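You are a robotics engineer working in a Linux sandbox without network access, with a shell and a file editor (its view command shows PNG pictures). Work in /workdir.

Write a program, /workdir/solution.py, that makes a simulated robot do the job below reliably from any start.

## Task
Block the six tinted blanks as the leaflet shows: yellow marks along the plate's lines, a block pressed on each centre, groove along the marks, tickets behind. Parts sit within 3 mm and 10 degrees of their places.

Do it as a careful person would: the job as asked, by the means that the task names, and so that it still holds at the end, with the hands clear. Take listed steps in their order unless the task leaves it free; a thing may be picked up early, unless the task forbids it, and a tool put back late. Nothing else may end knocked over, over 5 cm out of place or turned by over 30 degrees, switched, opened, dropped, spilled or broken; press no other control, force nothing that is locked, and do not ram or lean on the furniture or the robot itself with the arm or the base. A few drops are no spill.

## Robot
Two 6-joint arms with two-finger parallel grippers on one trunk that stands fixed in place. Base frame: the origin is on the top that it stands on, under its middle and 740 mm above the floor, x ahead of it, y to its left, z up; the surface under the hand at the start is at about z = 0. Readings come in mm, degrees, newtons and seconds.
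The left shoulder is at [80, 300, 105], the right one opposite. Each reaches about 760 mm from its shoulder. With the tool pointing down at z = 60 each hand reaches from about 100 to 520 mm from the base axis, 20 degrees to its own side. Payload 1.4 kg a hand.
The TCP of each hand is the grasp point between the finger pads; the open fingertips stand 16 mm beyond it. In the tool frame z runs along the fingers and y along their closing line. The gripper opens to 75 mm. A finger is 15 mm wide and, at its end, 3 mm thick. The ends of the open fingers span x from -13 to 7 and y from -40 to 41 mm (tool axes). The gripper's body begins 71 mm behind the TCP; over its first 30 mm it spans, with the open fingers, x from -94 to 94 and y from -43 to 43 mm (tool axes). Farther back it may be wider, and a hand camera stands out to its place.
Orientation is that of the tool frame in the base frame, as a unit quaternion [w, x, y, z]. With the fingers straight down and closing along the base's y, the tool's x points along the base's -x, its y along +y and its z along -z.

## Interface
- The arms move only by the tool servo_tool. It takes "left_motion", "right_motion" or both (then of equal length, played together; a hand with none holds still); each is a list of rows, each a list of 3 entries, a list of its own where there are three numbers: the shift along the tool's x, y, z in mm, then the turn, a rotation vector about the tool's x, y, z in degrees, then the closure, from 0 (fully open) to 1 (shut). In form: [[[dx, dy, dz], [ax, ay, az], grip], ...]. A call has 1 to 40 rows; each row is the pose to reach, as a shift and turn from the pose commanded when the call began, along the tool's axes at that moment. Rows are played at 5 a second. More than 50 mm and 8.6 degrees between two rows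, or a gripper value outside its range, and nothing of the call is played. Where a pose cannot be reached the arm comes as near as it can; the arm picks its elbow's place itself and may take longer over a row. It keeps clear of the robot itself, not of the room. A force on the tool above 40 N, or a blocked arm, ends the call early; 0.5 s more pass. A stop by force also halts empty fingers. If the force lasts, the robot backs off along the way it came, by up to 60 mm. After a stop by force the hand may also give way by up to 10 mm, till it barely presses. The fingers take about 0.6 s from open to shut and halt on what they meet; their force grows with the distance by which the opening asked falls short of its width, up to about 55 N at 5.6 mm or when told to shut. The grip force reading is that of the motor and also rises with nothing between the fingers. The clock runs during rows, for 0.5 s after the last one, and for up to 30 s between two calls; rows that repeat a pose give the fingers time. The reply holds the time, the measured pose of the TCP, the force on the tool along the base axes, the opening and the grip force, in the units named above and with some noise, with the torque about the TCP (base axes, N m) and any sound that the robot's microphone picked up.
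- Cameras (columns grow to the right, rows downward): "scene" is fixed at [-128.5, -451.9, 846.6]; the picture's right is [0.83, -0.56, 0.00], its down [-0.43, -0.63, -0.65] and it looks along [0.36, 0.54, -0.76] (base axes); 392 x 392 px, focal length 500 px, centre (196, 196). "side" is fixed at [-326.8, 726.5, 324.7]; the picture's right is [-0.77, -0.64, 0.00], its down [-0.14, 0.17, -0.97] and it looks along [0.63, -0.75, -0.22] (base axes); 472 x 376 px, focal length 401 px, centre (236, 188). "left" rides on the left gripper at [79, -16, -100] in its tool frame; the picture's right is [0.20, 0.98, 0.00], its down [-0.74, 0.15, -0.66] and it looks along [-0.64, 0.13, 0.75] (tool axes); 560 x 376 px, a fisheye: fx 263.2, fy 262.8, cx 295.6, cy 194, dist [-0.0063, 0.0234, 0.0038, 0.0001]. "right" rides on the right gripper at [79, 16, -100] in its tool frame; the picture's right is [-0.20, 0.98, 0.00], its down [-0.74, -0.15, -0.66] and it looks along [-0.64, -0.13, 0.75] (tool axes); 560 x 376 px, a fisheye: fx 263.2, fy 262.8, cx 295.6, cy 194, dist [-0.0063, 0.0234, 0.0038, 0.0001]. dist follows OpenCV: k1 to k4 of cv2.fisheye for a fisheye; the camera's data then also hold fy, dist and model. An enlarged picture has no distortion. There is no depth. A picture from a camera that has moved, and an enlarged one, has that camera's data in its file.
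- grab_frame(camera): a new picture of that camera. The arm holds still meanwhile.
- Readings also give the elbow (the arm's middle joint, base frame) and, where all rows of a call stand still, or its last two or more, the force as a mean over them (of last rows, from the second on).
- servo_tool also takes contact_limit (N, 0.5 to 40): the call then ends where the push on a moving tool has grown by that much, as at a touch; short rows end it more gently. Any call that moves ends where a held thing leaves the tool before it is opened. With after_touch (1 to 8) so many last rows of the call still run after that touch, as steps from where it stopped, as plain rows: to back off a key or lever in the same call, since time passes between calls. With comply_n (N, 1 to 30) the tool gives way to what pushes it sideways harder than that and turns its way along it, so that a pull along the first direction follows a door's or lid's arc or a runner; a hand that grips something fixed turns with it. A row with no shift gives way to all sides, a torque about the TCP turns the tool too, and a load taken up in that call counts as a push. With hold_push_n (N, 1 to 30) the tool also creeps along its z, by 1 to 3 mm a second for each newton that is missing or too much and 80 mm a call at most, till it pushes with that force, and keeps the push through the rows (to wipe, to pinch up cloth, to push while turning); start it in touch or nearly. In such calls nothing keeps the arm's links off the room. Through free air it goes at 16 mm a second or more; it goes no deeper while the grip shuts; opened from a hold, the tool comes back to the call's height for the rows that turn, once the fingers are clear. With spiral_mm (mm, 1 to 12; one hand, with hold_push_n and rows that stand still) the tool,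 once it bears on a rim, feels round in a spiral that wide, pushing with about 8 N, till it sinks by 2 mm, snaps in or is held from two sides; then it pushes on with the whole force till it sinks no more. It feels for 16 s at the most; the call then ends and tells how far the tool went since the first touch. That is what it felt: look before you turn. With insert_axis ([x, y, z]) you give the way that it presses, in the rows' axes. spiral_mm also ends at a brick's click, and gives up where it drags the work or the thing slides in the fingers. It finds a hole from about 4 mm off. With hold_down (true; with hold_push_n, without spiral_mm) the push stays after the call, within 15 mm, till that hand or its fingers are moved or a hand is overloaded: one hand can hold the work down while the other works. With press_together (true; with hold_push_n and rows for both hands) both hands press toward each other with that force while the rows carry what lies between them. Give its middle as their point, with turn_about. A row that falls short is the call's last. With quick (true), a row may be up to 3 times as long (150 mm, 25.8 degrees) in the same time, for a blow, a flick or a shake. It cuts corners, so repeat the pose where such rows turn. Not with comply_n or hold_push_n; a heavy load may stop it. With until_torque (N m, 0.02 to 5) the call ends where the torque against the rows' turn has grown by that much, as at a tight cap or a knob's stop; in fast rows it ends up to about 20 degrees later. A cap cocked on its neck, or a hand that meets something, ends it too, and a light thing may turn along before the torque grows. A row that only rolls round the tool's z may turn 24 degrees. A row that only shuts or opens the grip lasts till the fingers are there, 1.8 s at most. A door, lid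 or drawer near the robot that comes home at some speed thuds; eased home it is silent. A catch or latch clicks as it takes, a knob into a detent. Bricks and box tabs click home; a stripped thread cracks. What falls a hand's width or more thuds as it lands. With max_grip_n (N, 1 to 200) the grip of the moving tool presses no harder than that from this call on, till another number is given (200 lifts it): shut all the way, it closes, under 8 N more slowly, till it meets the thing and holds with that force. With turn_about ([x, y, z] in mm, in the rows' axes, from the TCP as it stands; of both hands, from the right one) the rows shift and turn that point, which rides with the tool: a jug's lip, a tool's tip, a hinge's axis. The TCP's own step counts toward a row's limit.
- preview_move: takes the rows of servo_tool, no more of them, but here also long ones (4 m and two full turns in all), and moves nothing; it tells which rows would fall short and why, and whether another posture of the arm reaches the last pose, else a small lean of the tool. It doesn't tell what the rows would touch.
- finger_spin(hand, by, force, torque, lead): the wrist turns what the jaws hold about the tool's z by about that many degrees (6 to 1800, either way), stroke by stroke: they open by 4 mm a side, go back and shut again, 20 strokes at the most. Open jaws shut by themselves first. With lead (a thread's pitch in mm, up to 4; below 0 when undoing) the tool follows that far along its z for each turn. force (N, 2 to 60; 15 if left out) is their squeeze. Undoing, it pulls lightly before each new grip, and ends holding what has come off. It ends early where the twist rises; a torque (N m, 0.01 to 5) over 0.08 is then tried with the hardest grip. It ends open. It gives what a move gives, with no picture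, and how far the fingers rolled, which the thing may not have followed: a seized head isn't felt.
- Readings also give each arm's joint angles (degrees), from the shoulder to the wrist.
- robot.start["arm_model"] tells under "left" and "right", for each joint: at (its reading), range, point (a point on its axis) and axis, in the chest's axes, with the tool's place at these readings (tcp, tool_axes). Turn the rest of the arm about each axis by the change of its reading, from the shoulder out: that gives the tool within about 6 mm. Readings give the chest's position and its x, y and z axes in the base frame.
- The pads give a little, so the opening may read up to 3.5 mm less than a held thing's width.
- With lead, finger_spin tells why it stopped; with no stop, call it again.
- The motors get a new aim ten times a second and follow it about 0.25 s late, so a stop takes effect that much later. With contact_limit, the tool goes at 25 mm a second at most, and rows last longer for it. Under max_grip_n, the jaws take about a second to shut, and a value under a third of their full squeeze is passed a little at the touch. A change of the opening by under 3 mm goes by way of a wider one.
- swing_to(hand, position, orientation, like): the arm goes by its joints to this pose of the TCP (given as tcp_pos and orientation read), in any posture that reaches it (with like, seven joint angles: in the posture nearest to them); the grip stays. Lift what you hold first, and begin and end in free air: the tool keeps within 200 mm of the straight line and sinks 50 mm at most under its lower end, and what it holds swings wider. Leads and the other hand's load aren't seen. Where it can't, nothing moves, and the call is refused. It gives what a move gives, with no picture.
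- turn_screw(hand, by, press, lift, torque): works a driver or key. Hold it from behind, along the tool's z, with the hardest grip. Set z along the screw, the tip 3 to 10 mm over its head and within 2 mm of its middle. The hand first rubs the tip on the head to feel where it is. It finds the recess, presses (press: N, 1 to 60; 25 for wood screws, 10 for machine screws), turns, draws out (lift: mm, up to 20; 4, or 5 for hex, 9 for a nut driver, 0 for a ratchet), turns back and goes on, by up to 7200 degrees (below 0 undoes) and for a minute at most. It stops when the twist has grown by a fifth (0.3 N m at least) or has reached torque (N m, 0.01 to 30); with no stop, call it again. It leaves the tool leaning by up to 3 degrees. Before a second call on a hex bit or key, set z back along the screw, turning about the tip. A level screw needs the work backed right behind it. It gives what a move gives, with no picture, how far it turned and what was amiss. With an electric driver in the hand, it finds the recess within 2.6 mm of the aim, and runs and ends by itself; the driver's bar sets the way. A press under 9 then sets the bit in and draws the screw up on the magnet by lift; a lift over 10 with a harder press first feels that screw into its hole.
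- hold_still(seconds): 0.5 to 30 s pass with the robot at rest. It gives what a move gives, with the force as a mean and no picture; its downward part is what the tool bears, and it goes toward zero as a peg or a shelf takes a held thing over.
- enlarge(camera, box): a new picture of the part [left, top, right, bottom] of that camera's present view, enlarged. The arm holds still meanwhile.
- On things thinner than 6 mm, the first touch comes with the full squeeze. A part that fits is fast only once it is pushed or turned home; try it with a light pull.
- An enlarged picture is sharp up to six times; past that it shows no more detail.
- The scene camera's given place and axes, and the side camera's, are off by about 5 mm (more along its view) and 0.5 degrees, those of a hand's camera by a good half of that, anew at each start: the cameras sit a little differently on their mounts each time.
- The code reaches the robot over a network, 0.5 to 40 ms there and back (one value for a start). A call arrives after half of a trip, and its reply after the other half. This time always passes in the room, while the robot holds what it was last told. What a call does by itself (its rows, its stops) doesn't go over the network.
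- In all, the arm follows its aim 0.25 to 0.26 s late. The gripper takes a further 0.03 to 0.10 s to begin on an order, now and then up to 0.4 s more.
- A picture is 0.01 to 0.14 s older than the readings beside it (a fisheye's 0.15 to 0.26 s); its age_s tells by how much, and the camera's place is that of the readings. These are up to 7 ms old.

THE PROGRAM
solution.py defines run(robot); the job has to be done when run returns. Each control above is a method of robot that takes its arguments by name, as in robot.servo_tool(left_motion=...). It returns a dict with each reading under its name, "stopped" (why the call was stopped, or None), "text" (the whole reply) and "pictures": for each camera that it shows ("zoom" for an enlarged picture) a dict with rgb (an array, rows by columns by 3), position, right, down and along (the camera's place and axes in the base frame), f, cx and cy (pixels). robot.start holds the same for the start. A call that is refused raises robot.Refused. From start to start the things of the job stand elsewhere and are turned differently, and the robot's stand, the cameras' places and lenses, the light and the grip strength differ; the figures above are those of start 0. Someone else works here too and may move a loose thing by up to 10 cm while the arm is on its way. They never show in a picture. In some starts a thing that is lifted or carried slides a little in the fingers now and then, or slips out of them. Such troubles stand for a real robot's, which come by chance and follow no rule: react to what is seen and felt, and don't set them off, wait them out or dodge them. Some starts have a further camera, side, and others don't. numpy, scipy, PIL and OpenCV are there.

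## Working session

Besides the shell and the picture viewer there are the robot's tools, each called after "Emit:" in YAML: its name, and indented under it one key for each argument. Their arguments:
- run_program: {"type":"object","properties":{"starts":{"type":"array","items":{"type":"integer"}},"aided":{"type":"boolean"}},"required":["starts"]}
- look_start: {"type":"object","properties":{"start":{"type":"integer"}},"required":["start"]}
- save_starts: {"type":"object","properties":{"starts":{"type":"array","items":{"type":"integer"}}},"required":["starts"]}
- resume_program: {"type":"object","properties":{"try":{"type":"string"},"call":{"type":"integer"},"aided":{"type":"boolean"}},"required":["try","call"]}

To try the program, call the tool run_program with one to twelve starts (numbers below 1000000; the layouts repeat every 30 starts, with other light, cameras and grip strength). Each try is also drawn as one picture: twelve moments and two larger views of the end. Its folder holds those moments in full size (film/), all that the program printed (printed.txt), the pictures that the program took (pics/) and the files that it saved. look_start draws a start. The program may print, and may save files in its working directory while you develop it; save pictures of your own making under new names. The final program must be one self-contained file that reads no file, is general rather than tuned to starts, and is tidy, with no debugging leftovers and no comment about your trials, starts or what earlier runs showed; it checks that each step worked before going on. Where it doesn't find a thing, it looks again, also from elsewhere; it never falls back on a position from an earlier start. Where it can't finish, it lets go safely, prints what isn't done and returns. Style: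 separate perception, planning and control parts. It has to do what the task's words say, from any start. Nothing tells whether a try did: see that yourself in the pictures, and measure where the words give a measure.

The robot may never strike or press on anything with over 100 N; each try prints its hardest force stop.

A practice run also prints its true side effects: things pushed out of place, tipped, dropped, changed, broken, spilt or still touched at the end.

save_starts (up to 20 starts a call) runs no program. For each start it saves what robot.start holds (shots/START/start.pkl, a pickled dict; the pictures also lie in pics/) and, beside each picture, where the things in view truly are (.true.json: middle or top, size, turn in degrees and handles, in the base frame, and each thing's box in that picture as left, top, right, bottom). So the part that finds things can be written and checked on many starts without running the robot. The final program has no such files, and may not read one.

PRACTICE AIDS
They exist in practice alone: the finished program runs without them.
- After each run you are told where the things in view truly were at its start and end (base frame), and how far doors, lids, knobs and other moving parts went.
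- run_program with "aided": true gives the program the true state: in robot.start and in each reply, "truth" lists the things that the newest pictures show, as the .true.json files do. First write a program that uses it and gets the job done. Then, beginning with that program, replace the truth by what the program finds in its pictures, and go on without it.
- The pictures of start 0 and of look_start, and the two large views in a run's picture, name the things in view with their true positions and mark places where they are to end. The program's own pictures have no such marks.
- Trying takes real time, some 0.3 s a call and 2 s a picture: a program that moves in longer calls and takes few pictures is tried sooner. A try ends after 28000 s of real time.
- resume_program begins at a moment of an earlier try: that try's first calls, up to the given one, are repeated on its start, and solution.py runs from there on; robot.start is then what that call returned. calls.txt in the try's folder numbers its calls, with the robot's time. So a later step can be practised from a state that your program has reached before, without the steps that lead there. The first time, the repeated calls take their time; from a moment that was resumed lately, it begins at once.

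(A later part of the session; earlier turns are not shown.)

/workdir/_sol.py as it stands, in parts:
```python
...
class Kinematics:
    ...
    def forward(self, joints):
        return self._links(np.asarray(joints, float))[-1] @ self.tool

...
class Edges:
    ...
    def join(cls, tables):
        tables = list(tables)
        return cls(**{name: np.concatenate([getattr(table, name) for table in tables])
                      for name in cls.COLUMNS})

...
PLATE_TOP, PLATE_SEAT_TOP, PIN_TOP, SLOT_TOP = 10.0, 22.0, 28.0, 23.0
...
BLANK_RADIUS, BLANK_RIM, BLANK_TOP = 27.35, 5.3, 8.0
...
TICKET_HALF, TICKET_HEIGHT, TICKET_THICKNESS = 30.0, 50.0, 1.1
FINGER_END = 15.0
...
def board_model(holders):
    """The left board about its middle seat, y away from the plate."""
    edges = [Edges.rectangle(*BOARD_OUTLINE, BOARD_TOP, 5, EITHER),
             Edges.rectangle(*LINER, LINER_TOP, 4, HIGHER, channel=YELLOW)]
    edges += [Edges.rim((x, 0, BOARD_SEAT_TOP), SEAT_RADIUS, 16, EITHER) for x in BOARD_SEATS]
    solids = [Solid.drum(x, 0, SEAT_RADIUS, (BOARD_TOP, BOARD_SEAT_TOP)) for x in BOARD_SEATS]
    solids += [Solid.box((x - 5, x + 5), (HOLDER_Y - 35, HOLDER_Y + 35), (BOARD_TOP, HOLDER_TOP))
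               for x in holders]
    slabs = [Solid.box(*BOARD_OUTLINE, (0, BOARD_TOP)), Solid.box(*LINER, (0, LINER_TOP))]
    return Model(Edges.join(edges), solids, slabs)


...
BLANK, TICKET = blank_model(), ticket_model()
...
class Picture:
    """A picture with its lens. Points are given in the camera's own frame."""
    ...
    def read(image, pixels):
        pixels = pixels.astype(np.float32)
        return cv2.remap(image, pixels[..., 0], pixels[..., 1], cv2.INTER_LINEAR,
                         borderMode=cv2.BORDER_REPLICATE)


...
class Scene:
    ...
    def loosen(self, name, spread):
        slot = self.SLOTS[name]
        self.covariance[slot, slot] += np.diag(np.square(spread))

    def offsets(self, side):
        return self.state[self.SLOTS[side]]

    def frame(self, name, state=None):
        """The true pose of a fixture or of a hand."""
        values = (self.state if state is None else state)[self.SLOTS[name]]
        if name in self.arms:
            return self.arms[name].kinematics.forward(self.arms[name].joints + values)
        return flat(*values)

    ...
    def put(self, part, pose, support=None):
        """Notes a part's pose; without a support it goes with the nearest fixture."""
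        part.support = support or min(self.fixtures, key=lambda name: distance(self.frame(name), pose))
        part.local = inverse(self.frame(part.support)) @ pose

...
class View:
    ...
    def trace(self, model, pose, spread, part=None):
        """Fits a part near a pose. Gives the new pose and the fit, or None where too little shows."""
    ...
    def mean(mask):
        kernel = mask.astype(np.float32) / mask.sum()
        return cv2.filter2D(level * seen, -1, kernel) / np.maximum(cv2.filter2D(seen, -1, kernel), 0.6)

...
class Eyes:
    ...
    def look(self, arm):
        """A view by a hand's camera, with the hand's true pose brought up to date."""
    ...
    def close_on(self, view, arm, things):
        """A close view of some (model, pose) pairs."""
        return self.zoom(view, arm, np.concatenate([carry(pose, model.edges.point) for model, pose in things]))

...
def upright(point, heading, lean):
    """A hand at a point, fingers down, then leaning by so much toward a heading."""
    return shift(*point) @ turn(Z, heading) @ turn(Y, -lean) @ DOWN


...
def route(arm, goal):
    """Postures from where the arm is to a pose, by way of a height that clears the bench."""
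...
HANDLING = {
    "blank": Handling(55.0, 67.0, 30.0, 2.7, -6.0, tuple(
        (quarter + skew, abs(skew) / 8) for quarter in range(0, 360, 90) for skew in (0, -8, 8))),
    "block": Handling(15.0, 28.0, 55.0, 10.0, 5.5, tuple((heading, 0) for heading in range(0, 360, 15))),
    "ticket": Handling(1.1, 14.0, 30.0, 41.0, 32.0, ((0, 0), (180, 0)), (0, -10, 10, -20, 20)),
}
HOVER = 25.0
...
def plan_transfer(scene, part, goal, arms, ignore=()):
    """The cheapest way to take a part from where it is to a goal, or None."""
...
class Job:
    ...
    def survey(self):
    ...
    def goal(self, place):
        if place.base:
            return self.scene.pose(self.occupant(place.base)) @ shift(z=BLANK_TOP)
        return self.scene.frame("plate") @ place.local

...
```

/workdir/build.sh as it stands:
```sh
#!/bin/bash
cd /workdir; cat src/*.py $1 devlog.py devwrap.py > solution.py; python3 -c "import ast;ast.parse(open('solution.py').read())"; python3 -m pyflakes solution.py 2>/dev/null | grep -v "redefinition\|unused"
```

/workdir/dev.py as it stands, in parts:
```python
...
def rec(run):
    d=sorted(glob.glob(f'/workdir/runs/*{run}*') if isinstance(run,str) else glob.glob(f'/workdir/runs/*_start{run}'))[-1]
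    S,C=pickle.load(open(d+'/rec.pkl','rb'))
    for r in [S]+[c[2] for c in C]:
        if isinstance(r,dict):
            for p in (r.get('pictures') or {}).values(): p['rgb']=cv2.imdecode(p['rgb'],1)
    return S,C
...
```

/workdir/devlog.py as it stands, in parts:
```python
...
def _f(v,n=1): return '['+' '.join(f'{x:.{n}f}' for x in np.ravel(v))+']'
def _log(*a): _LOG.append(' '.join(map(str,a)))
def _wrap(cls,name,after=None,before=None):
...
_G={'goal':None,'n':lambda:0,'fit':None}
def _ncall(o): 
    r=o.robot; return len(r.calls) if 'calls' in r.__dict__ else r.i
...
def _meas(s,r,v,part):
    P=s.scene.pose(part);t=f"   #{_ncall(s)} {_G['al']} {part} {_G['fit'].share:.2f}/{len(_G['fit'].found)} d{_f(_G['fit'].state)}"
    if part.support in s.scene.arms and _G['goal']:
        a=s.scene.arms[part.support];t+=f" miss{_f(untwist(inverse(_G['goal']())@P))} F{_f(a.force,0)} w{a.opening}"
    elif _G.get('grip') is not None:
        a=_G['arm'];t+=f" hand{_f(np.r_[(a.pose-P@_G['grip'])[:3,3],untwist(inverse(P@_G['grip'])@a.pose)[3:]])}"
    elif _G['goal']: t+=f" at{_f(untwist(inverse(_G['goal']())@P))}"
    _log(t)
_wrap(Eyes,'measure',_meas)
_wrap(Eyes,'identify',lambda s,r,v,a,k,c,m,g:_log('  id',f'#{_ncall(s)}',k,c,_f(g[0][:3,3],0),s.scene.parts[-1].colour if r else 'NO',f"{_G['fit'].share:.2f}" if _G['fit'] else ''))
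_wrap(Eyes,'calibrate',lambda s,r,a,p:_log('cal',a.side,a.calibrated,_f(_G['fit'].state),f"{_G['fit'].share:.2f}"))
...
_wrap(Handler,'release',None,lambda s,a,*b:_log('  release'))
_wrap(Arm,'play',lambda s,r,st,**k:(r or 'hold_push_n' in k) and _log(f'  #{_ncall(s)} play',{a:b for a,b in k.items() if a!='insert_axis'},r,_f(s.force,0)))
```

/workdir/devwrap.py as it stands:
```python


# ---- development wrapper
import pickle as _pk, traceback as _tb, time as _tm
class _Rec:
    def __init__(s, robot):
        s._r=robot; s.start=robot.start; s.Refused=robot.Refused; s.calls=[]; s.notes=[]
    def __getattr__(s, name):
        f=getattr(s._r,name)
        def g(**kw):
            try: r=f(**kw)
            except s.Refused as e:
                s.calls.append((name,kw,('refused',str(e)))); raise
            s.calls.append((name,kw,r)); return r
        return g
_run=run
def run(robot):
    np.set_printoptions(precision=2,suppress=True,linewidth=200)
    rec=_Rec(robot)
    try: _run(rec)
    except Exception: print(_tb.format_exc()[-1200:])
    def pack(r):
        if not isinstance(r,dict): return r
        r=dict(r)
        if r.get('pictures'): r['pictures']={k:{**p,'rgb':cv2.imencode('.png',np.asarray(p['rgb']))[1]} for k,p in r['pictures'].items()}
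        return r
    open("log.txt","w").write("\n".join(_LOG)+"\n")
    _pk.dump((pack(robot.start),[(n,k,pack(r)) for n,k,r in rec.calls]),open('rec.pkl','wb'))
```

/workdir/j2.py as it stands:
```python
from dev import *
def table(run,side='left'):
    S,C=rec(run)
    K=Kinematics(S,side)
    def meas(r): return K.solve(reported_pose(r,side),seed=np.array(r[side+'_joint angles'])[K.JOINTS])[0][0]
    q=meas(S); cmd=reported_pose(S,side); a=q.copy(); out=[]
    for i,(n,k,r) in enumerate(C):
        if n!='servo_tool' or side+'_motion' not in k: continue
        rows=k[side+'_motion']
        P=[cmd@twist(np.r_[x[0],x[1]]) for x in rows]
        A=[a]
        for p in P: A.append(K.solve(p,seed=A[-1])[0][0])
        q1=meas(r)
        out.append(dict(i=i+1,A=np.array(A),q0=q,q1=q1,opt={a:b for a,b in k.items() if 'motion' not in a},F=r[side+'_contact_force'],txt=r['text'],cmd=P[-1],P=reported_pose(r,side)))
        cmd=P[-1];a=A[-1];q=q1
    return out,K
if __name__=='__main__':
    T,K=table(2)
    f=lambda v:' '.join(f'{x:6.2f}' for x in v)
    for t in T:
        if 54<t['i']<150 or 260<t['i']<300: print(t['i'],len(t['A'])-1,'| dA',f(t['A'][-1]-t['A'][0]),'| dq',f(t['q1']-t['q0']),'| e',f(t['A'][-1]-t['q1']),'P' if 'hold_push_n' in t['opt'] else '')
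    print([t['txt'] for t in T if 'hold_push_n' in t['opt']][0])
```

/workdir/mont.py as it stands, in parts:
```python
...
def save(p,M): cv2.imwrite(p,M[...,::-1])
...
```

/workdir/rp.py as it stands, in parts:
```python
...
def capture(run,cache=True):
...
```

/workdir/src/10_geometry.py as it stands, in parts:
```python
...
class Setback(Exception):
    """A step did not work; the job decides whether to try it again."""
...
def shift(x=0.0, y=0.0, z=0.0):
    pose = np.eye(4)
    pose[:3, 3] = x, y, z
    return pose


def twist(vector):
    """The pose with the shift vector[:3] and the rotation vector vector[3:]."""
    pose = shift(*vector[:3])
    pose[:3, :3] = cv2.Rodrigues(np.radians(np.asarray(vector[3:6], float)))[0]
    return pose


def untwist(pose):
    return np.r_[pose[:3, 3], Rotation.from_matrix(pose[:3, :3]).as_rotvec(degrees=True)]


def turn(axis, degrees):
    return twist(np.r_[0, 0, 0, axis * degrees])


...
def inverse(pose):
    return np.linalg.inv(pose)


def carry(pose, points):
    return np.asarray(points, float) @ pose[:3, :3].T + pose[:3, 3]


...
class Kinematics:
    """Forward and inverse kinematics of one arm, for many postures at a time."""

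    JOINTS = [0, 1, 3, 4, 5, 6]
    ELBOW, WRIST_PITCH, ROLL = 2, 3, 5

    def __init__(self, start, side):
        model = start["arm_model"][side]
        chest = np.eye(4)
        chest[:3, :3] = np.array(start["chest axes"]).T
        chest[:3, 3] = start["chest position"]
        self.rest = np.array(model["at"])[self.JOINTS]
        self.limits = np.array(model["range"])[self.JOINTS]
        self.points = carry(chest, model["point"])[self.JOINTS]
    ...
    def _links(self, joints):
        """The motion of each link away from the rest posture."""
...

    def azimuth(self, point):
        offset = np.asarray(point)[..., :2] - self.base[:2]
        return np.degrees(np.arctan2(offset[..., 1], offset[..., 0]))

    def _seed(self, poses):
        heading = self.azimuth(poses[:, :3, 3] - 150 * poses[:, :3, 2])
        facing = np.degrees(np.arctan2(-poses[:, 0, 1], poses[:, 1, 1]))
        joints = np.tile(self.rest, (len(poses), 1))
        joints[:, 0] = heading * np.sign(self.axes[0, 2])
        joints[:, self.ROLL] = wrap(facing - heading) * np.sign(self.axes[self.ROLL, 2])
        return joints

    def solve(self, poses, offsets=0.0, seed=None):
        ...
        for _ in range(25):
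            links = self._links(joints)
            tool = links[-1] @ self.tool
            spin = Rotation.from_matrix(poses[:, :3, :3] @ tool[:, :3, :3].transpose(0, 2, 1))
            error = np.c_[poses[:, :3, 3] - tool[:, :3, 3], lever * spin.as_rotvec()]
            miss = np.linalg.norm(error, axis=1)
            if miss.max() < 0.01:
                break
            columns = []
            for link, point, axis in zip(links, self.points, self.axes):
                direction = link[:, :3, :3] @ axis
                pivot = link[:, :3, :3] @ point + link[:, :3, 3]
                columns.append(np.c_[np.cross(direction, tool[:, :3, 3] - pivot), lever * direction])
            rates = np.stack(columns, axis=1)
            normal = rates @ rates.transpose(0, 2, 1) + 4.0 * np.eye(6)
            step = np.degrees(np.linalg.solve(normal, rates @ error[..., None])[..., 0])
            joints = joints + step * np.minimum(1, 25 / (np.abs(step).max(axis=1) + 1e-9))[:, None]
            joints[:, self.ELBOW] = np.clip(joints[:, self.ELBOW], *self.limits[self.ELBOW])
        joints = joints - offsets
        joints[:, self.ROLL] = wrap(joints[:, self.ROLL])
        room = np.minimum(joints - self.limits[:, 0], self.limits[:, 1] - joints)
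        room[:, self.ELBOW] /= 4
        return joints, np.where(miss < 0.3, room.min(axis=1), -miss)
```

```bash
cd /workdir && cat > j5.py <<'E'
from j2 import *
def jac(K,q):
    P=K.forward(q);J=[]
    for d in np.eye(6)*.01:
        Q=K.forward(q+d);J.append(np.r_[(Q-P)[:3,3]/1000,Rotation.from_matrix(Q[:3,:3]@P[:3,:3].T).as_rotvec()]/np.radians(.01))
    return np.array(J)
for run,sel in (('015_',slice(1,41)),('014_',slice(0,95))):
    T,K=table(run);S,C=rec(run)
    T=[t for t in T[sel] if t['i']<266]
    tau=np.array([jac(K,t['q1'])@np.r_[t['F'],C[t['i']-1][2]['left_torque']] for t in T]);E=np.array([t['A'][-1]-t['q1'] for t in T])
    for j in range(6):
        print(run,j,'slope Nm/deg',np.polyfit(E[:,j],-tau[:,j],1).round(3),'r',np.corrcoef(E[:,j],-tau[:,j])[0,1].round(2),'std tau',tau[:,j].std().round(3))
T,K=table('014_');S,C=rec('014_')
for k,t in enumerate(T):
    if 'hold_push_n' in t['opt']:
        print(t['i'],'tau',jac(K,t['q1'])@np.r_[t['F'],C[t['i']-1][2]['left_torque']],'e before',T[k-1]['A'][-1]-T[k-1]['q1'],'e after release+lift',T[k+2]['A'][-1]-T[k+2]['q1'],'F',T[k+1]['F'])
E
python3 j5.py
```

```text
015_ 0 slope Nm/deg [ 0.26 -0.02] r 0.51 std tau 0.188
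015_ 1 slope Nm/deg [0.45 0.07] r 0.82 std tau 0.473
015_ 2 slope Nm/deg [0.2  0.01] r 0.21 std tau 0.609
015_ 3 slope Nm/deg [0.37 0.13] r 0.5 std tau 0.372
015_ 4 slope Nm/deg [-0.14  0.01] r -0.58 std tau 0.096
015_ 5 slope Nm/deg [0.1  0.01] r 0.59 std tau 0.077
014_ 0 slope Nm/deg [ 0.22 -0.02] r 0.24 std tau 0.205
014_ 1 slope Nm/deg [0.26 0.04] r 0.39 std tau 0.437
014_ 2 slope Nm/deg [ 0.66 -0.03] r 0.58 std tau 0.677
014_ 3 slope Nm/deg [-0.09 -0.06] r -0.13 std tau 0.45
014_ 4 slope Nm/deg [0.03 0.03] r 0.11 std tau 0.11
014_ 5 slope Nm/deg [ 0.03 -0.01] r 0.17 std tau 0.067
267 tau [ 0.14 -3.87 -4.01  0.12  0.31 -0.04] e before [-0.16  0.77  0.19 -0.58  0.28 -0.66] e after release+lift [-0.37 -0.97 -4.6   4.9  -0.32 -0.62] F [1.6, -0.9, 12.0]
313 tau [ 0.48 -3.55 -3.91 -0.3   0.   -0.04] e before [-0.49 -1.73 -2.38  3.06  0.39 -0.28] e after release+lift [-0.76 -0.82 -9.12 10.47 -0.95 -0.66] F [1.1, -0.9, 13.4]
344 tau [ 0.21 -4.18 -3.38  0.13  0.06 -0.07] e before [-0.57 -1.26 -6.06  7.73 -0.09 -0.15] e after release+lift [ -0.44  -1.34 -12.64  14.12  -0.69  -0.39] F [2.0, -0.4, 10.2]
376 tau [-0.08 -4.74 -4.02 -0.16  0.45 -0.12] e before [ -0.29  66.69 -96.57  89.52  -0.28  -0.68] e after release+lift [ -0.58  59.96 -96.73  88.11  -0.76  -0.72] F [1.2, -1.2, 13.1]
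406 tau [-0.21 -4.84 -3.88 -0.23 -0.23  0.04] e before [ -0.65  47.28 -82.52  72.26   0.43  -0.21] e after release+lift [ -0.55  40.07 -83.24  68.93   0.21  -0.22] F [1.4, 0.2, 12.2]
```

```bash
cd /workdir && python3 - <<'E'
s=open('src/10_geometry.py').read()
s=s.replace("    ELBOW, WRIST_PITCH, ROLL = 2, 3, 5\n","    SHOULDER, ELBOW, WRIST, ROLL = 1, 2, [3, 4, 5], 5\n")
old=s[s.index("    def azimuth(self, point):"):s.index("    def _seed(self")]
new='''    def _rates(self, links, points):
        """For each joint, the velocity of a point of the hand and the hand's spin, per radian."""
        rates = []
        for link, point, axis in zip(links, self.points, self.axes):
            direction = link[..., :3, :3] @ axis
            pivot = link[..., :3, :3] @ point + link[..., :3, 3]
            rates.append(np.concatenate([np.cross(direction, points - pivot), direction], axis=-1))
        return np.stack(rates, axis=-2)

    def rates(self, joints, point):
        return self._rates(self._links(joints), point)

'''+old
s=s.replace(old,new)
old=s[s.index("            columns = []\n"):s.index("            normal = rates @")]
s=s.replace(old,"            rates = self._rates(links, tool[:, :3, 3]) * np.repeat([1, lever], 3)\n")
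open('src/10_geometry.py','w').write(s)
E
cat > src/50_control.py <<'E'


# ======================================================================================
# Control
# ======================================================================================

def reported_pose(reply, side):
    pose = shift(*reply[f"{side}_tcp_pos"])
    pose[:3, :3] = Rotation.from_quat(np.roll(reply[f"{side}_orientation"], -1)).as_matrix()
    return pose


class Arm:
    """One arm. Poses are true ones: the scene's joint offsets turn them into readings.

    The joints are springs with friction, so each is aimed a little past where it is to stop.
    The lag is how far each aim lies beyond its joint.
    """

    FRICTION = np.array([0.3, 0.7, 0.55, 0.5, 0.42, 0.35])         # degrees of lag in motion
    STIFFNESS = np.array([1.4, 1.4, 1.4, 0.3, 0.18, 0.18])         # N m per degree of lag
    FULL_OPENING = 75.0

    def __init__(self, robot, side, scene):
        self.robot, self.side, self.scene = robot, side, scene
        self.sign = 1 if side == "left" else -1
        self.kinematics = Kinematics(robot.start, side)
        self.mount = (inverse(reported_pose(robot.start, side))
                      @ Picture(robot.start["pictures"][side]).pose)
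        self.calibrated = False
        self.lag, self.closure, self.joints = np.zeros(6), 0.0, None
        self.note(robot.start)
        scene.arms[side] = self

    @property
    def pose(self):
        return self.scene.frame(self.side)

    @property
    def load(self):
        return next((part for part in self.scene.parts if part.support == self.side), None)

    def note(self, reply):
        """Takes in a reply's readings."""
        angles = np.array(reply[f"{self.side}_joint angles"])[Kinematics.JOINTS]
        before = self.joints
        self.joints = self.kinematics.solve(reported_pose(reply, self.side), seed=angles)[0][0]
        self.opening = reply[f"{self.side}_grip_width"]
        self.force = np.array(reply.get(f"{self.side}_mean force", reply[f"{self.side}_contact_force"]))
        if before is not None:
            moved = np.abs(self.joints - before).max()
            self.scene.loosen(self.side, np.full(6, min(0.15, moved) + min(0.7, 0.015 * moved)))

    def solve(self, poses):
        return self.kinematics.solve(poses, self.scene.offsets(self.side))

    def rates(self, point):
        return self.kinematics.rates(self.joints + self.scene.offsets(self.side), point)

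    def aim(self, aims, **options):
        """Plays a row for each aim of the joints. Gives the reason if the robot stopped."""
        poses = self.kinematics.forward(np.array([self.joints + self.lag, *aims]))
        for first in range(0, len(aims), 22):
            steps = [untwist(inverse(poses[first]) @ pose) for pose in poses[first + 1:first + 23]]
            rows = [[step[:3].tolist(), step[3:].tolist(), self.closure] for step in steps]
            reply = self.robot.servo_tool(**{f"{self.side}_motion": rows}, **options)
            self.note(reply)
            if reply["stopped"]:
                self.lag = np.zeros(6)
                return reply["stopped"]
        self.lag = aims[-1] - self.joints
        return None

    def follow(self, postures, pace=1.0, **options):
        """Moves the joints through the postures, and eases the aims at the end."""
        forward = self.kinematics.forward
        aims, start, here, lag = [], self.joints, self.joints, np.zeros(6)
        for posture in postures:
            lag = np.where(np.abs(posture - here) > 0.12, np.sign(posture - here) * self.FRICTION, lag)
            step = untwist(inverse(forward(here)) @ forward(posture))
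            turned = max(np.linalg.norm(step[3:]), np.abs(posture - here).max())
            count = 1 + int(max(np.linalg.norm(step[:3]) / 32, turned / 6) / pace)
            aims += list(np.linspace(here, posture, count + 1)[1:] + lag)
            here = posture
        stopped = self.aim(aims + [aims[-1]], **options)
        if not stopped and np.abs(here - start).max() > 8:
            self.lag += 0.6 * (lag - self.lag)
        return stopped

    def move(self, pose, **options):
        """Goes straight to a pose nearby."""
        here = self.pose
        step = untwist(inverse(here) @ pose)
        shares = np.linspace(0, 1, 2 + int(np.linalg.norm(step[:3]) / 25))[1:]
        return self.follow(self.solve([here @ twist(share * step) for share in shares])[0], **options)

    def travel(self, pose):
        """Goes up, across over everything on the bench, and down to a pose."""
        if self.follow(route(self, pose)):
            raise Setback(f"the {self.side} arm was stopped on its way")

    def trim(self, pose, point):
        """The turns of shoulder and wrist that take a point of the hand where it is at a pose.

        They also bring the hand's heading there. Base and elbow stay: their steps are coarse.
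        """
        used, turns = [Kinematics.SHOULDER, *Kinematics.WRIST], np.zeros(6)
        joints = self.joints + self.scene.offsets(self.side)
        for _ in range(3):
            here = self.kinematics.forward(joints + turns)
            spin = Rotation.from_matrix(pose[:3, :3] @ here[:3, :3].T).as_rotvec()
            error = np.r_[carry(pose, point) - carry(here, point), spin[2]]
            rates = self.kinematics.rates(joints + turns, carry(here, point))[np.ix_(used, [0, 1, 2, 5])]
            turns[used] += np.degrees(np.linalg.solve(rates.T, error))
        return turns

    def nudge(self, pose, point, within):
        """Taps the wrist joints until the shoulder alone can take a point of the hand to a pose.

        A joint jumps when it breaks free, so it gets short taps that grow until it moves.
        """
        slack = np.array([np.inf] * 3 + [0.2, 0.3, 0.7]) * within
        extra, last = np.zeros(6), np.zeros(6)
        for _ in range(8):
            turns = self.trim(pose, point)
            turns = np.clip(turns, -0.55, 0.55) * (np.abs(turns) > slack)
            if not turns.any():
                return
            extra *= turns * last > 0
            before, last = self.joints, turns
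            self.aim([before, before + 2 * turns + np.sign(turns) * (0.6 + extra), before + turns])
            extra += 0.2 * (np.abs(self.joints - before) < 0.4 * np.abs(turns))

    def swing(self, pose, point, **options):
        """Raises or lowers a point of the hand to its height at a pose, by the shoulder alone."""
        turns = self.trim(pose, point) * np.eye(6)[Kinematics.SHOULDER]
        return self.follow([self.joints + turns], pace=0.12, **options)

    def push(self, force, point, seconds=0.6):
        """Winds up the joints so that a point of the hand presses straight down. Zero eases off."""
        wind = -force * self.rates(carry(self.pose, point))[:, 2] / 1000 / self.STIFFNESS
        aims = np.linspace(self.joints + self.lag, self.joints + wind, 5)[1:]
        self.aim([*aims] + [aims[-1]] * round(5 * seconds))

    def set_opening(self, opening):
        """The fingers take this opening during the next move."""
        self.closure = float(np.clip(1 - opening / self.FULL_OPENING, 0, 1))

    def grip(self, opening, **options):
        self.set_opening(opening)
        self.aim([self.joints + self.lag] * 3, **options)
E
cat > src/60_handle.py <<'E'


class Handler:
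    """Picks up and sets down parts, steering each step by the hand's camera."""

    def __init__(self, scene, eyes):
        self.scene, self.eyes = scene, eyes

    def pick(self, part, plan):
        arm, how = plan.arm, HANDLING[part.kind]
        point = carry(inverse(plan.grip), (0, 0, how.contact))

        def grasp(height=0.0):
            return shift(z=height) @ self.scene.pose(part) @ plan.grip

        arm.set_opening(how.opening)
        arm.travel(grasp(HOVER))
        self.eyes.follow(arm, part)
        arm.move(grasp(HOVER - 6))
        arm.move(grasp(2), pace=0.4)
        for _ in range(4):
            self.eyes.follow(arm, part)
            miss = carry(arm.pose, point) - carry(grasp(), point)
            if np.linalg.norm(miss[:2]) < 1.8 and abs(miss[2]) < 1.5:
                break
            arm.nudge(grasp(), point, 1.0)
            if abs(miss[2]) > 1:
                arm.swing(grasp(), point)
        arm.grip(0, max_grip_n=how.squeeze)
        if abs(arm.opening - how.width + 1) > 4.5:
            raise Setback(f"the fingers missed the {part}")
        self.scene.put(part, self.scene.pose(part), arm.side)
        part.local[1, 3] -= carry(part.local, (0, 0, how.contact))[1]
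        arm.move(shift(z=HOVER) @ arm.pose, pace=0.4)

    def steer(self, arm, goal, lead, height, within, *watched):
        """Brings the held part over a goal, so that the shoulder alone can lower it there.

        The lead is the point of the part that counts, and within is how near it has to come.
        """
        part = arm.load
        hand = lambda: goal() @ inverse(part.local)
        point = lambda: carry(part.local, lead)
        posture = arm.solve(hand())[0][0]
        lever = arm.kinematics.rates(posture + self.scene.offsets(arm.side), carry(goal(), lead))
        posture[Kinematics.SHOULDER] += np.degrees(height / lever[Kinematics.SHOULDER, 2])
        arm.follow([posture], pace=0.4)
        for _ in range(7):
            self.eyes.follow(arm, part, *watched)
            turns = arm.trim(hand(), point())
            miss = np.abs(turns[Kinematics.WRIST] / (0.25, 0.35, 1.2)).max()
            if miss < within:
                return
            if carry(arm.pose, point())[2] < carry(goal(), lead)[2] + height - 2.5:
                arm.swing(shift(z=height) @ hand(), point())
            arm.nudge(hand(), point(), 0.8 * within)
        if miss > 3 * within:
            raise Setback(f"the {part} could not be steered over its place")

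    def bring(self, arm, goal, lead=(0, 0, 0)):
        """The hand's pose and the point of the hand, for the held part's lead to be at a goal."""
        return goal @ inverse(arm.load.local), carry(arm.load.local, lead)

    def place(self, arm, goal, base=None):
        part = arm.load
        arm.travel(shift(z=HOVER) @ goal() @ inverse(part.local))
        self.eyes.follow(arm, *filter(None, (part, base)))
        {"blank": self.seat, "block": self.stick, "ticket": self.slot}[part.kind](arm, goal, base)
        self.release(arm)

    def seat(self, arm, goal, base):
        """Lowers a blank between its pins."""
        part = arm.load
        entry = lambda: shift(z=3) @ goal()
        self.steer(arm, entry, (0, 0, 0), 7, 0.8)
        arm.swing(*self.bring(arm, shift(z=-1) @ goal()))
        self.eyes.follow(arm, part)

    def stick(self, arm, goal, base):
        """Presses a block onto its blank."""
        part = arm.load
        self.steer(arm, goal, (0, 0, 0), 5, 0.6, base)
        arm.swing(*self.bring(arm, shift(z=-2) @ goal()))
        self.eyes.follow(arm, part, base)
        arm.push(18, part.local[:3, 3], 1.5)
        self.eyes.follow(arm, part, base)
        arm.push(0, part.local[:3, 3])

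    def slot(self, arm, goal, base):
        """Slides a ticket into its slot, the corner nearer the camera first."""
        part = arm.load
        side = np.sign(part.local[0, 0])
        corner = (side * TICKET_HALF, 0, 0)
        entry = lambda: goal() @ shift(side * TICKET_HALF, 0, SLOT_TOP - PLATE_TOP) @ turn(Y, 2 * side) @ shift(-side * TICKET_HALF)
        self.steer(arm, entry, corner, 4, 0.4)
        arm.swing(*self.bring(arm, shift(z=-5) @ entry(), corner))
        self.eyes.follow(arm, part)
        arm.move(shift(z=0.5) @ goal() @ inverse(part.local), pace=0.15)
        self.eyes.follow(arm, part)

    def release(self, arm):
        part = arm.load
        pose = self.scene.pose(part)
        arm.grip(HANDLING[part.kind].opening)
        self.scene.put(part, pose)
        arm.move(shift(z=HOVER) @ arm.pose, pace=0.5)
E
python3 - <<'E'
s=open('/workdir/devlog.py').read()
s=s[:s.index("_wrap(Arm,'play'")]
s+='''_wrap(Arm,'aim',lambda s,r,st,**k:r and _log(f'  #{_ncall(s)} STOP',r,_f(s.force,0)))
_wrap(Arm,'push',lambda s,r,f,*a:f and _log(f'  #{_ncall(s)} push',f,_f(s.force),'lag',_f(s.lag)))
def _nb(s,p,pt,w): _G['nb']=(_ncall(s),s.trim(p,pt))
_wrap(Arm,'nudge',lambda s,r,p,pt,w:_log(f"    nudge {_ncall(s)-_G['nb'][0]}x",_f(_G['nb'][1][3:],2),'->',_f(s.trim(p,pt)[3:],2)),_nb)
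'''
s=s.replace("""t=f"   #{_ncall(s)} {_G['al']} {part} {_G['fit'].share:.2f}/{len(_G['fit'].found)} d{_f(_G['fit'].state)}\"""","""t=f"   #{_ncall(s)} {_G['al'][:7]} {part.kind} {_G['fit'].share:.2f}"+(f" d{_f(_G['fit'].state)}" if np.abs(_G['fit'].state[:3]).max()>1 or not r else "")""")
s=s.replace("""    elif _G['goal']: t+=""","""    elif _G['goal'] and part.kind=='blank' and any(a.load for a in s.scene.arms.values()) and r and np.abs(_G['fit'].state[:3]).max()<1: return
    elif _G['goal']: t+=""")
s=s.replace("r,v,a,k,c,m,g:_log(","r,v,a,k,c,m,g:r and _log(")
open('/workdir/devlog.py','w').write(s)
E
cat > x3.py <<'E'


def run(robot):
    job = Job(robot); job.survey(); S = job.scene; H = job.handler; arm = job.arms[0]
    # finger end and stiffness
    for lean in (0, 25):
        p = carry(S.frame("plate"), (0, 40, 10)); tip = np.array([1, 0, FINGER_END])
        pose = upright(p, arm.kinematics.azimuth(p), lean) @ shift(*-tip)
        arm.set_opening(0); arm.travel(shift(z=20) @ pose); job.eyes.look(arm)
        arm.move(shift(z=5) @ pose, pace=.3); job.eyes.look(arm)
        arm.swing(shift(z=-4) @ pose, tip); job.eyes.look(arm)
        _log('touch', lean, _f(carry(inverse(S.frame('plate')) @ arm.pose, [tip, (7, 0, FINGER_END), (-5, 0, FINGER_END)])), _f(arm.force))
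        for f in (6, 12, 20):
            arm.push(f, tip); job.eyes.look(arm)
            _log('  tip', _f(carry(inverse(S.frame('plate')) @ arm.pose, tip)), 'tau', _f(-arm.rates(arm.pose[:3, 3])[:, :3] @ arm.force / 1000, 2))
        base = arm.joints + arm.lag
        for j, d in ((3, 4), (4, 4), (0, 1)):
            out = []
            for s in (1, -1):
                a = base + s * d * np.eye(6)[j]; arm.aim([(a + arm.joints + arm.lag) / 2] + [a] * 8)
                out.append((arm.lag[j], -(arm.rates(arm.pose[:3, 3])[:, :3] @ arm.force / 1000)[j]))
            _log('  stiff', j, _f(out, 2))
        arm.push(0, tip); arm.move(shift(z=30) @ arm.pose)
    # bond
    blank = [p for p in S.parts if p.kind == "blank" and p.support == "left board"][1]
    part = next(p for p in S.parts if p.kind == "block" and p.colour == "red")
    g0 = lambda: S.pose(blank) @ shift(z=BLANK_TOP)
    plan = plan_transfer(S, part, g0(), [arm], [blank]); goal = lambda: g0() @ plan.flip
    H.pick(part, plan); _G['goal'] = goal
    arm.travel(shift(z=HOVER) @ goal() @ inverse(part.local)); job.eyes.follow(arm, part, blank)
    for f in (0, 4, 7, 10, 14, 20, 28):
        H.steer(arm, goal, (0, 0, 0), 5, 0.6, blank)
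        arm.swing(*H.bring(arm, shift(z=-2) @ goal())); job.eyes.follow(arm, part, blank)
        if f: arm.push(f, part.local[:3, 3], 1.5); job.eyes.follow(arm, part, blank); arm.push(0, part.local[:3, 3])
        arm.swing(*H.bring(arm, shift(z=7) @ goal()))
        v = job.eyes.close_on(job.eyes.look(arm), arm, [(BLANK, S.pose(blank))])
        r = v.trace(BLANK, shift(z=3) @ S.pose(blank), (3, 3, 4, 1, 1, 3), blank)
        _log('BOND', f, 'blank z', r[0][2, 3], r[1].share, _f(arm.force))
        if r[0][2, 3] > 23.5: break
    arm.swing(*H.bring(arm, goal())); H.release(arm)
    for place in job.steps[3]:
        part = next(p for p in S.parts if p.kind == "ticket" and p.colour == place.colour)
        plan = plan_transfer(S, part, job.goal(place), [arm])
        H.pick(part, plan); H.place(arm, lambda: job.goal(place))
        pose = S.pose(part); S.put(part, job.goal(place), "plate"); job.eyes.follow(arm, part)
E
./build.sh x3.py
```

```text
(no output)
```

Emit:
run_program:
  starts: [2]

```text
start 2: the program ran to its end; ended at 195 s after 184 calls; force stops 0; side effects: bl ticket grey is still touched; picture: runs/016_start2/film.png
truly, at the start (base frame, mm): tinted blank middle [259.0, 359.0, 24.0], turned -48.0 degrees; edging block middle [234.0, 434.0, 16.0], turned -83.0 degrees; tinted blank middle [359.0, -35.0, 24.0], turned -143.0 degrees; edging block middle [170.0, -102.0, 16.0], turned -93.0 degrees; job ticket middle [436.0, 448.0, 33.0], turned -83.0 degrees; tinted blank middle [189.0, -26.0, 24.0], turned -13.0 degrees; edging block middle [279.0, 440.0, 16.0], turned -83.0 degrees; tinted blank middle [343.0, 371.0, 24.0], turned -108.0 degrees; edging block middle [215.0, -104.0, 16.0], turned -93.0 degrees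; job ticket middle [471.0, 453.0, 33.0], turned -83.0 degrees; tinted blank middle [428.0, 382.0, 24.0], turned -23.0 degrees; edging block middle [324.0, 446.0, 16.0], turned -83.0 degrees; tinted blank middle [274.0, -31.0, 24.0], turned -73.0 degrees; edging block middle [260.0, -107.0, 16.0], turned -93.0 degrees; job ticket middle [367.0, 439.0, 33.0], turned -83.0 degrees; left frame hinge middle [366.0, -316.0, 42.0], turned to 0.0 degrees (shut 0.0, open 80.0)
truly, at the end (base frame, mm): tinted blank middle [259.0, 359.0, 24.0], turned -48.0 degrees; edging block middle [343.0, 372.0, 34.0], turned -107.0 degrees; tinted blank middle [359.0, -35.0, 24.0], turned -143.0 degrees; edging block middle [170.0, -102.0, 16.0], turned -93.0 degrees; job ticket middle [454.0, 267.0, 44.0], turned -90.0 degrees; tinted blank middle [189.0, -26.0, 24.0], turned -13.0 degrees; edging block middle [279.0, 440.0, 16.0], turned -83.0 degrees; tinted blank middle [344.0, 371.0, 24.0], turned -108.0 degrees; edging block middle [215.0, -104.0, 16.0], turned -93.0 degrees; job ticket middle [469.0, 453.0, 33.0], turned -83.0 degrees; tinted blank middle [428.0, 382.0, 24.0], turned -23.0 degrees; edging block middle [323.0, 446.0, 16.0], turned -83.0 degrees; tinted blank middle [274.0, -31.0, 24.0], turned -73.0 degrees; edging block middle [260.0, -107.0, 16.0], turned -93.0 degrees; job ticket middle [366.0, 439.0, 33.0], turned -82.0 degrees; leaflet middle [639.0, 251.0, 133.0], turned -89.0 degrees
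truly, parts that move: left frame hinge turns from 0 (shut) to 80 (open) degrees: 0 at the start, 0 to 0 on the way, 0 at the end; teal right temple turns from 0 (shut) to 89 (open) degrees: 0 at the start, 0 to 0 on the way, 0 at the end; right frame hinge turns from 0 (shut) to 80 (open) degrees: 0 at the start, 0 to 0 on the way, 0 at the end
Traceback (most recent call last):
  File "solution.py", line 1706, in run
    try: _run(rec)
         ~~~~^^^^^
  File "solution.py", line 1641, in run
    H.pick(part, plan); H.place(arm, lambda: job.goal(place))
                        ~~~~~~~^^^^^^^^^^^^^^^^^^^^^^^^^^^^^^
  File "solution.py", line 1653, in g
    try: r=f(self,*a,**k)
           ~^^^^^^^^^^^^^
  File "solution.py", line 1449, in place
    {"blank": self.seat, "block": self.stick, "ticket": self.slot}[part.kind](arm, goal, base)
    ~~~~~~~~~~~~~~~~~~~~~~~~~~~~~~~~~~~~~~~~~~~~~~~~~~~~~~~~~~~~~~~~~~~~~~~~~^^^^^^^^^^^^^^^^^
  File "solution.py", line 1476, in slot
    self.steer(arm, entry, corner, 4, 0.4)
    ~~~~~~~~~~^^^^^^^^^^^^^^^^^^^^^^^^^^^^
  File "solution.py", line 1430, in steer
    self.eyes.follow(arm, part, *watched)
    ~~~~~~~~~~~~~~~~^^^^^^^^^^^^^^^^^^^^^
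  File "solution.py", line 1031, in follow
    raise Setback(f"the {part} is not where it was")
<run_path>.Setback: the grey ticket is not where it was
```

```bash
cd /workdir && grep -v "^  id" runs/016_start2/log.txt | cut -c1-150
```

```text
cal left True [-4.0 -3.7 1.2 0.1 -0.0 0.1] 0.97
touch 0 [-0.5 39.0 11.3 -6.4 40.3 11.4 5.3 37.6 11.2] [-2.4 1.3 3.8]
  #65 push 6 [-2.3 0.0 5.8] lag [0.0 1.2 0.9 -1.0 0.0 0.0]
  tip [-0.5 39.0 11.3] tau [-0.16 1.50 0.39 -0.81 0.09 -0.02]
  #67 push 12 [2.5 -1.3 12.1] lag [0.0 2.4 1.6 -1.9 0.0 0.0]
  tip [-0.4 39.0 11.2] tau [-0.20 3.70 3.20 0.08 0.12 -0.03]
  #69 push 20 [-0.8 -0.4 17.2] lag [-0.0 3.7 3.0 -3.6 -0.0 -0.0]
  tip [-0.5 38.9 11.3] tau [-0.17 4.89 3.04 -1.00 0.10 -0.03]
  stiff 3 [-0.14 -0.32 -7.65 -0.82]
  stiff 4 [3.54 0.28 -2.96 -0.24]
  stiff 0 [0.55 0.45 -0.29 -0.50]
touch 25 [-0.3 40.0 13.6 -5.6 41.3 11.1 5.0 38.7 16.1] [-4.3 1.1 8.4]
  #85 push 6 [0.9 0.4 6.8] lag [0.1 1.2 1.3 1.1 0.0 0.1]
  tip [-0.4 40.0 13.6] tau [0.18 1.96 2.21 0.58 -0.10 0.03]
  #87 push 12 [0.0 0.1 12.0] lag [-0.0 2.5 2.3 2.7 -0.2 -0.1]
  tip [-0.4 39.9 13.6] tau [0.03 3.36 3.47 0.72 -0.02 0.01]
  #89 push 20 [-0.9 0.4 20.8] lag [0.1 3.8 4.2 4.2 -0.2 0.0]
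  tip [-0.3 39.9 13.5] tau [0.05 5.77 5.71 1.02 -0.04 0.01]
  stiff 3 [7.73 1.58 0.93 0.58]
  stiff 4 [2.37 0.08 -3.57 -0.36]
  stiff 0 [0.47 0.54 -0.64 -0.43]
PICK #98 red block left lean 0 cost 0.8 [237 442 9]
   #102 al 0.92 block 0.96 hand[-3.8 0.4 20.5 1.1 -0.2 -1.2]
   #106 al 0.92 block 0.97 hand[0.2 0.3 1.2 0.2 -0.2 -0.2]
  gripped w 13.6
   #111 al 0.98 block 1.00 miss[0.2 -1.6 26.1 -1.2 -0.0 0.2] F[-1 1 2] w13.6
   #114 al 0.99 block 0.98 miss[0.1 -1.1 6.1 -1.2 -0.3 0.3] F[0 0 1] w13.6
   #117 al 1.00 block 1.00 miss[-0.3 0.2 0.6 -0.1 0.3 -0.1] F[-1 -1 4] w13.6
BOND 0 blank z 27.016325158147357 0.6842105263157895 [1.8 0.7 0.1]
  release
PICK #123 grey ticket left lean 0 cost 0.0 [439 457 8]
   #126 al 0.86 ticket 0.76 hand[-1.7 1.4 26.4 -0.6 0.2 -0.8]
   #130 al 0.87 ticket 0.74 d[-1.6 0.4 -0.2 3.0 -0.1 -0.4] hand[-0.3 -0.7 1.5 0.4 0.0 -0.4]
    nudge 0x [-0.12 0.20 -0.36] -> [-0.12 0.20 -0.36]
   #133 al 0.83 ticket 0.71 hand[-0.3 -0.5 -0.8 0.8 0.0 -0.2]
  gripped w 0.2
   #138 al 0.90 ticket 0.93 d[1.3 -0.4 0.4 -1.1 1.4 0.5] miss[1.7 1.7 32.9 -0.6 1.1 0.7] F[2 0 2] w0.2
   #141 al 0.87 ticket 0.91 miss[0.2 -0.1 11.4 -0.4 -0.9 -0.8] F[6 -1 1] w0.2
    nudge 1x [-0.02 0.11 0.87] -> [0.04 -0.10 -0.10]
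   #145 al 0.91 ticket 0.94 miss[-0.8 -0.7 12.0 -0.4 -1.0 0.0] F[-0 -0 0] w0.2
    nudge 8x [-0.07 -0.32 -0.01] -> [0.23 -0.04 -0.02]
   #156 al 0.90 ticket 0.90 miss[0.7 -0.2 8.3 -1.5 -1.5 -0.7] F[-4 0 -0] w0.2
    nudge 8x [0.16 0.13 0.76] -> [0.26 -0.24 0.07]
   #167 al 0.90 ticket 0.81 miss[-0.4 -0.1 8.2 -1.9 -2.0 0.2] F[4 -0 2] w0.2
    nudge 8x [0.17 -0.01 -0.11] -> [0.20 0.15 0.18]
   #178 al 0.90 ticket 0.63 d[0.4 -1.2 -0.0 0.4 0.2 1.6] miss[0.1 -1.4 7.6 -2.0 -1.9 1.7] F[-0 -0 1] w0.2
    nudge 3x [0.18 0.15 -1.63] -> [0.01 -0.04 -0.06]
   #184 al 0.91 ticket 0.53 d[-0.1 0.3 0.0 7.7 -0.1 -0.6] miss[-0.4 -1.3 7.6 -2.3 -1.7 0.1] F[-2 0 -0] w0.2
!! setback the grey ticket is not where it was
```

```bash
cd /workdir && python3 rp.py 016_ >/dev/null; cat > q6.py <<'E'
from j2 import *
T,K=table('016_');S,C=rec('016_')
f=lambda v:' '.join(f'{x:6.2f}' for x in v)
for t in T:
    if 123<t['i']<152: print(t['i'],len(t['A'])-1,'| dA',f(t['A'][-1]-t['A'][0]),'| dq',f(t['q1']-t['q0']),'| e',f(t['A'][-1]-t['q1']),t['P'][:3,3])
print([t for t in T if t['i']==136][0]['A'][-8:])
from PIL import Image
ims=[cv2.resize(C[i-1][2]['pictures']['zoom']['rgb'],(420,420),interpolation=cv2.INTER_AREA) for i in (133,138,141)]
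Image.fromarray(np.hstack(ims)).save('v/a.png')
E
python3 q6.py
```

```text
124 11 | dA  -9.93  25.28 -31.80   6.95  -0.04   0.16 | dq  -9.95  23.26 -31.85   7.79   0.06   0.22 | e  -0.01   1.10  -0.37  -0.06   0.08  -0.01 [430.6 453.6  74.8]
127 2 | dA   0.62   0.59   0.76  -0.81  -0.59  -0.93 | dq   0.44   0.84   0.69  -0.77  -0.09  -0.47 | e   0.16   0.84  -0.30  -0.10  -0.41  -0.46 [431.8 450.4  66.1]
128 3 | dA  -0.60   0.45   3.19  -3.65   0.42   0.35 | dq  -0.39   0.84   2.14  -2.80   0.04  -0.24 | e  -0.04   0.46   0.76  -0.95  -0.04   0.12 [431.8 453.4  51.2]
131 2 | dA   0.16   0.54  -1.14   1.09   0.08  -0.14 | dq   0.14   0.33  -0.17   0.15   0.06   0.13 | e  -0.02   0.67  -0.21  -0.01  -0.02  -0.15 [431.9 452.6  49.8]
134 3 | dA   0.00   0.00   0.00   0.00   0.00   0.00 | dq  -0.01   0.24   0.04  -0.28   0.00  -0.01 | e  -0.01   0.43  -0.25   0.27  -0.02  -0.14 [432.6 452.9  48. ]
135 4 | dA   0.13  -1.71  -5.41   5.74   0.06   0.12 | dq  -0.01  -0.13  -5.38   5.61  -0.06  -0.01 | e   0.13  -1.15  -0.29   0.40   0.11  -0.00 [434.3 453.3  72.4]
136 13 | dA  26.80   0.64  -0.37  -0.13  -0.60  19.80 | dq  26.85  -0.59  -1.61   1.34  -0.31  19.48 | e   0.08   0.08   0.95  -1.07  -0.19   0.32 [449.9 268.   83.7]
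139 4 | dA  -2.22  -2.57   6.11  -5.53  -3.00  -3.13 | dq  -1.93  -1.46   6.52  -5.99  -2.80  -2.41 | e  -0.21  -1.03   0.54  -0.61  -0.39  -0.40 [448.1 273.6  63.1]
142 3 | dA   0.11  -0.09  -0.44   0.31   0.59   0.36 | dq   0.06  -0.03  -0.03  -0.00   0.09  -0.01 | e  -0.16  -1.09   0.13  -0.29   0.11  -0.03 [448.3 273.4  63.5]
143 3 | dA   0.06   1.60  -0.05   0.01   0.20   0.54 | dq   0.01   0.15  -0.10   0.02   0.22   0.98 | e  -0.11   0.36   0.17  -0.31   0.09  -0.47 [447.9 273.9  63.1]
146 3 | dA   0.01  -1.44  -0.08   0.01   0.11   0.43 | dq  -0.02  -0.05  -0.08   0.06   0.09  -0.02 | e  -0.08  -1.03   0.17  -0.36   0.10  -0.02 [448.1 274.3  63.8]
147 3 | dA  -0.03   1.54  -0.10   0.00  -0.23  -0.02 | dq  -0.08   0.17  -0.17   0.04  -0.25   0.08 | e  -0.02   0.34   0.24  -0.39   0.13  -0.12 [448.5 274.   63.3]
148 3 | dA  -0.08   0.17  -0.17   0.11  -0.14   0.08 | dq  -0.13   0.05  -0.07   0.05  -0.41  -0.14 | e   0.03   0.46   0.14  -0.33   0.40   0.10 [448.6 273.7  63.1]
149 3 | dA  -0.13   0.05  -0.07   0.14  -0.20  -0.14 | dq   0.03   0.14  -0.06  -0.09  -0.00   0.03 | e  -0.13   0.37   0.13  -0.10   0.20  -0.07 [449.1 273.4  62.4]
150 3 | dA   0.03   0.14  -0.06   0.05  -0.00   0.03 | dq  -0.08   0.10   0.02   0.05  -0.03  -0.09 | e  -0.02   0.42   0.05  -0.11   0.23   0.05 [448.8 273.9  61.7]
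151 3 | dA  -0.08   0.10   0.02  -0.01  -0.14  -0.09 | dq  -0.00   0.40  -0.33   0.24  -0.06   0.14 | e  -0.10   0.11   0.39  -0.35   0.14  -0.18 [448.9 273.7  60.5]
[[ -3.49  29.51  63.63  86.49  87.68 -85.73]
 [  0.93  29.54  63.58  86.5   87.66 -82.48]
 [  5.35  29.57  63.52  86.51  87.63 -79.23]
 [  9.77  29.61  63.47  86.53  87.61 -75.99]
 [  9.67  32.6   66.38  84.11  86.56 -76.08]
 [  9.67  30.87  71.12  79.71  86.56 -76.08]
 [  9.66  30.9   75.27  75.52  86.56 -76.09]
 [  9.66  30.9   75.27  75.52  86.56 -76.09]]
```

View /workdir/v/a.png

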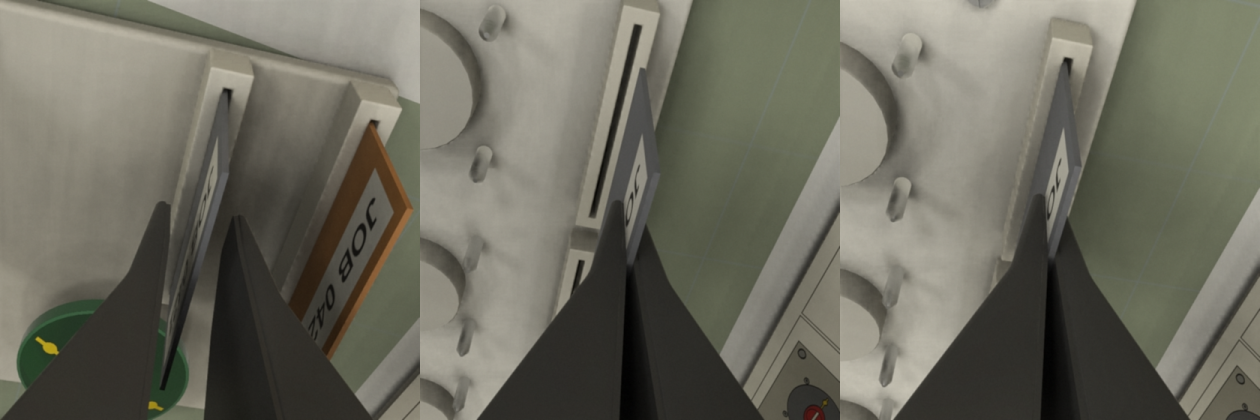

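```bash
cd /workdir && cat > j6.py <<'E'
from j2 import *
from rp import capture
for run in ('016_','014_'):
    for m in capture(run):
        if m['support']=='left' and (run=='016_' or m['i']%5==0):
            L=inverse(m['hand'])@m['after'];c=HANDLING[m['kind']].contact
            print(run,m['i'],m['kind'],carry(L,(0,0,c)),'y-axis in part',L[1,:3].round(3)*57.3)
# trail estimator test
for run in ('014_','016_','012_start13','012_start26'):
  for side in ('left','right'):
    T,K=table(run,side)
    T=[t for t in T if run!='014_' or t['i']<266]
    if len(T)<8: continue
    out=[]
    for j in range(6):
        r={1:[],-1:[]}
        for t in T:
            A=t['A'][:,j];s=np.sign(A[-1]-A[max(0,len(A)-4)]);
            if abs(t['q1'][j]-t['q0'][j])>.6 and abs(A[-1]-A[max(0,len(A)-4)])>.6 and s*(t['q1'][j]-t['q0'][j])>0: r[s].append(A[-1]-t['q1'][j])
        out.append(' '.join(f'{np.mean(r[s]):5.2f}~{np.std(r[s]):.2f}' if r[s] else '   -     ' for s in (1,-1)))
    print(run,side,len(T),' | '.join(out))
E
python3 j6.py
```

```text
014_ 70 blank [-0.41  0.    7.58] y-axis in part [ -0.  -57.3  -0.4]
014_ 85 blank [-0.4   0.01  7.44] y-axis in part [  0.   -57.3   -1.03]
014_ 135 blank [-2.12 -0.11  6.24] y-axis in part [ 0.23 57.3  -0.4 ]
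014_ 175 blank [-0.98  0.24  3.78] y-axis in part [-0.11 57.3  -1.26]
014_ 200 blank [-0.31  0.13  7.26] y-axis in part [ 0.06 57.3  -1.2 ]
014_ 215 blank [-0.53  0.21  7.44] y-axis in part [-0.   57.3  -1.83]
014_ 240 blank [-1.32  0.19  2.84] y-axis in part [57.3  -0.57 -0.46]
014_ 260 block [-1.1  -0.06  9.05] y-axis in part [ 15.18 -55.24  -0.69]
014_ 300 block [ 1.37 -0.02  9.27] y-axis in part [ 14.1  -55.52  -0.52]
014_ 315 block [1.11 0.08 9.6 ] y-axis in part [ 13.98 -55.58  -0.97]
014_ 340 block [-0.85 -0.03  9.15] y-axis in part [ 14.55 -55.41  -1.09]
014_ 375 block [-1.18 -0.02  9.52] y-axis in part [ 13.01 -55.81  -0.52]
014_ 405 block [ 1.5  -0.08  9.46] y-axis in part [-55.29 -14.96   0.97]
014_ left 99  0.33~0.17 -0.19~0.30 |  0.55~0.26 -0.71~0.24 |  0.40~0.43 -0.58~0.44 |  0.69~0.30 -0.67~0.38 |  0.41~0.25 -0.41~0.13 |  0.34~0.14 -0.63~0.22
016_ left 90  0.26~0.11 -0.12~0.09 |  0.62~0.43 -0.84~0.18 |  0.65~0.40 -0.52~0.25 |  0.74~0.17 -0.80~0.32 |    -      -0.39~0.00 |  0.20~0.00 -0.20~0.18
012_start13 left 10  0.07~0.31 -0.30~0.11 |  0.71~0.16 -0.79~0.24 |  0.47~0.07 -0.66~0.14 |  0.73~0.00 -0.41~0.00 |    -         -      |  0.39~0.18 -0.46~0.15
```

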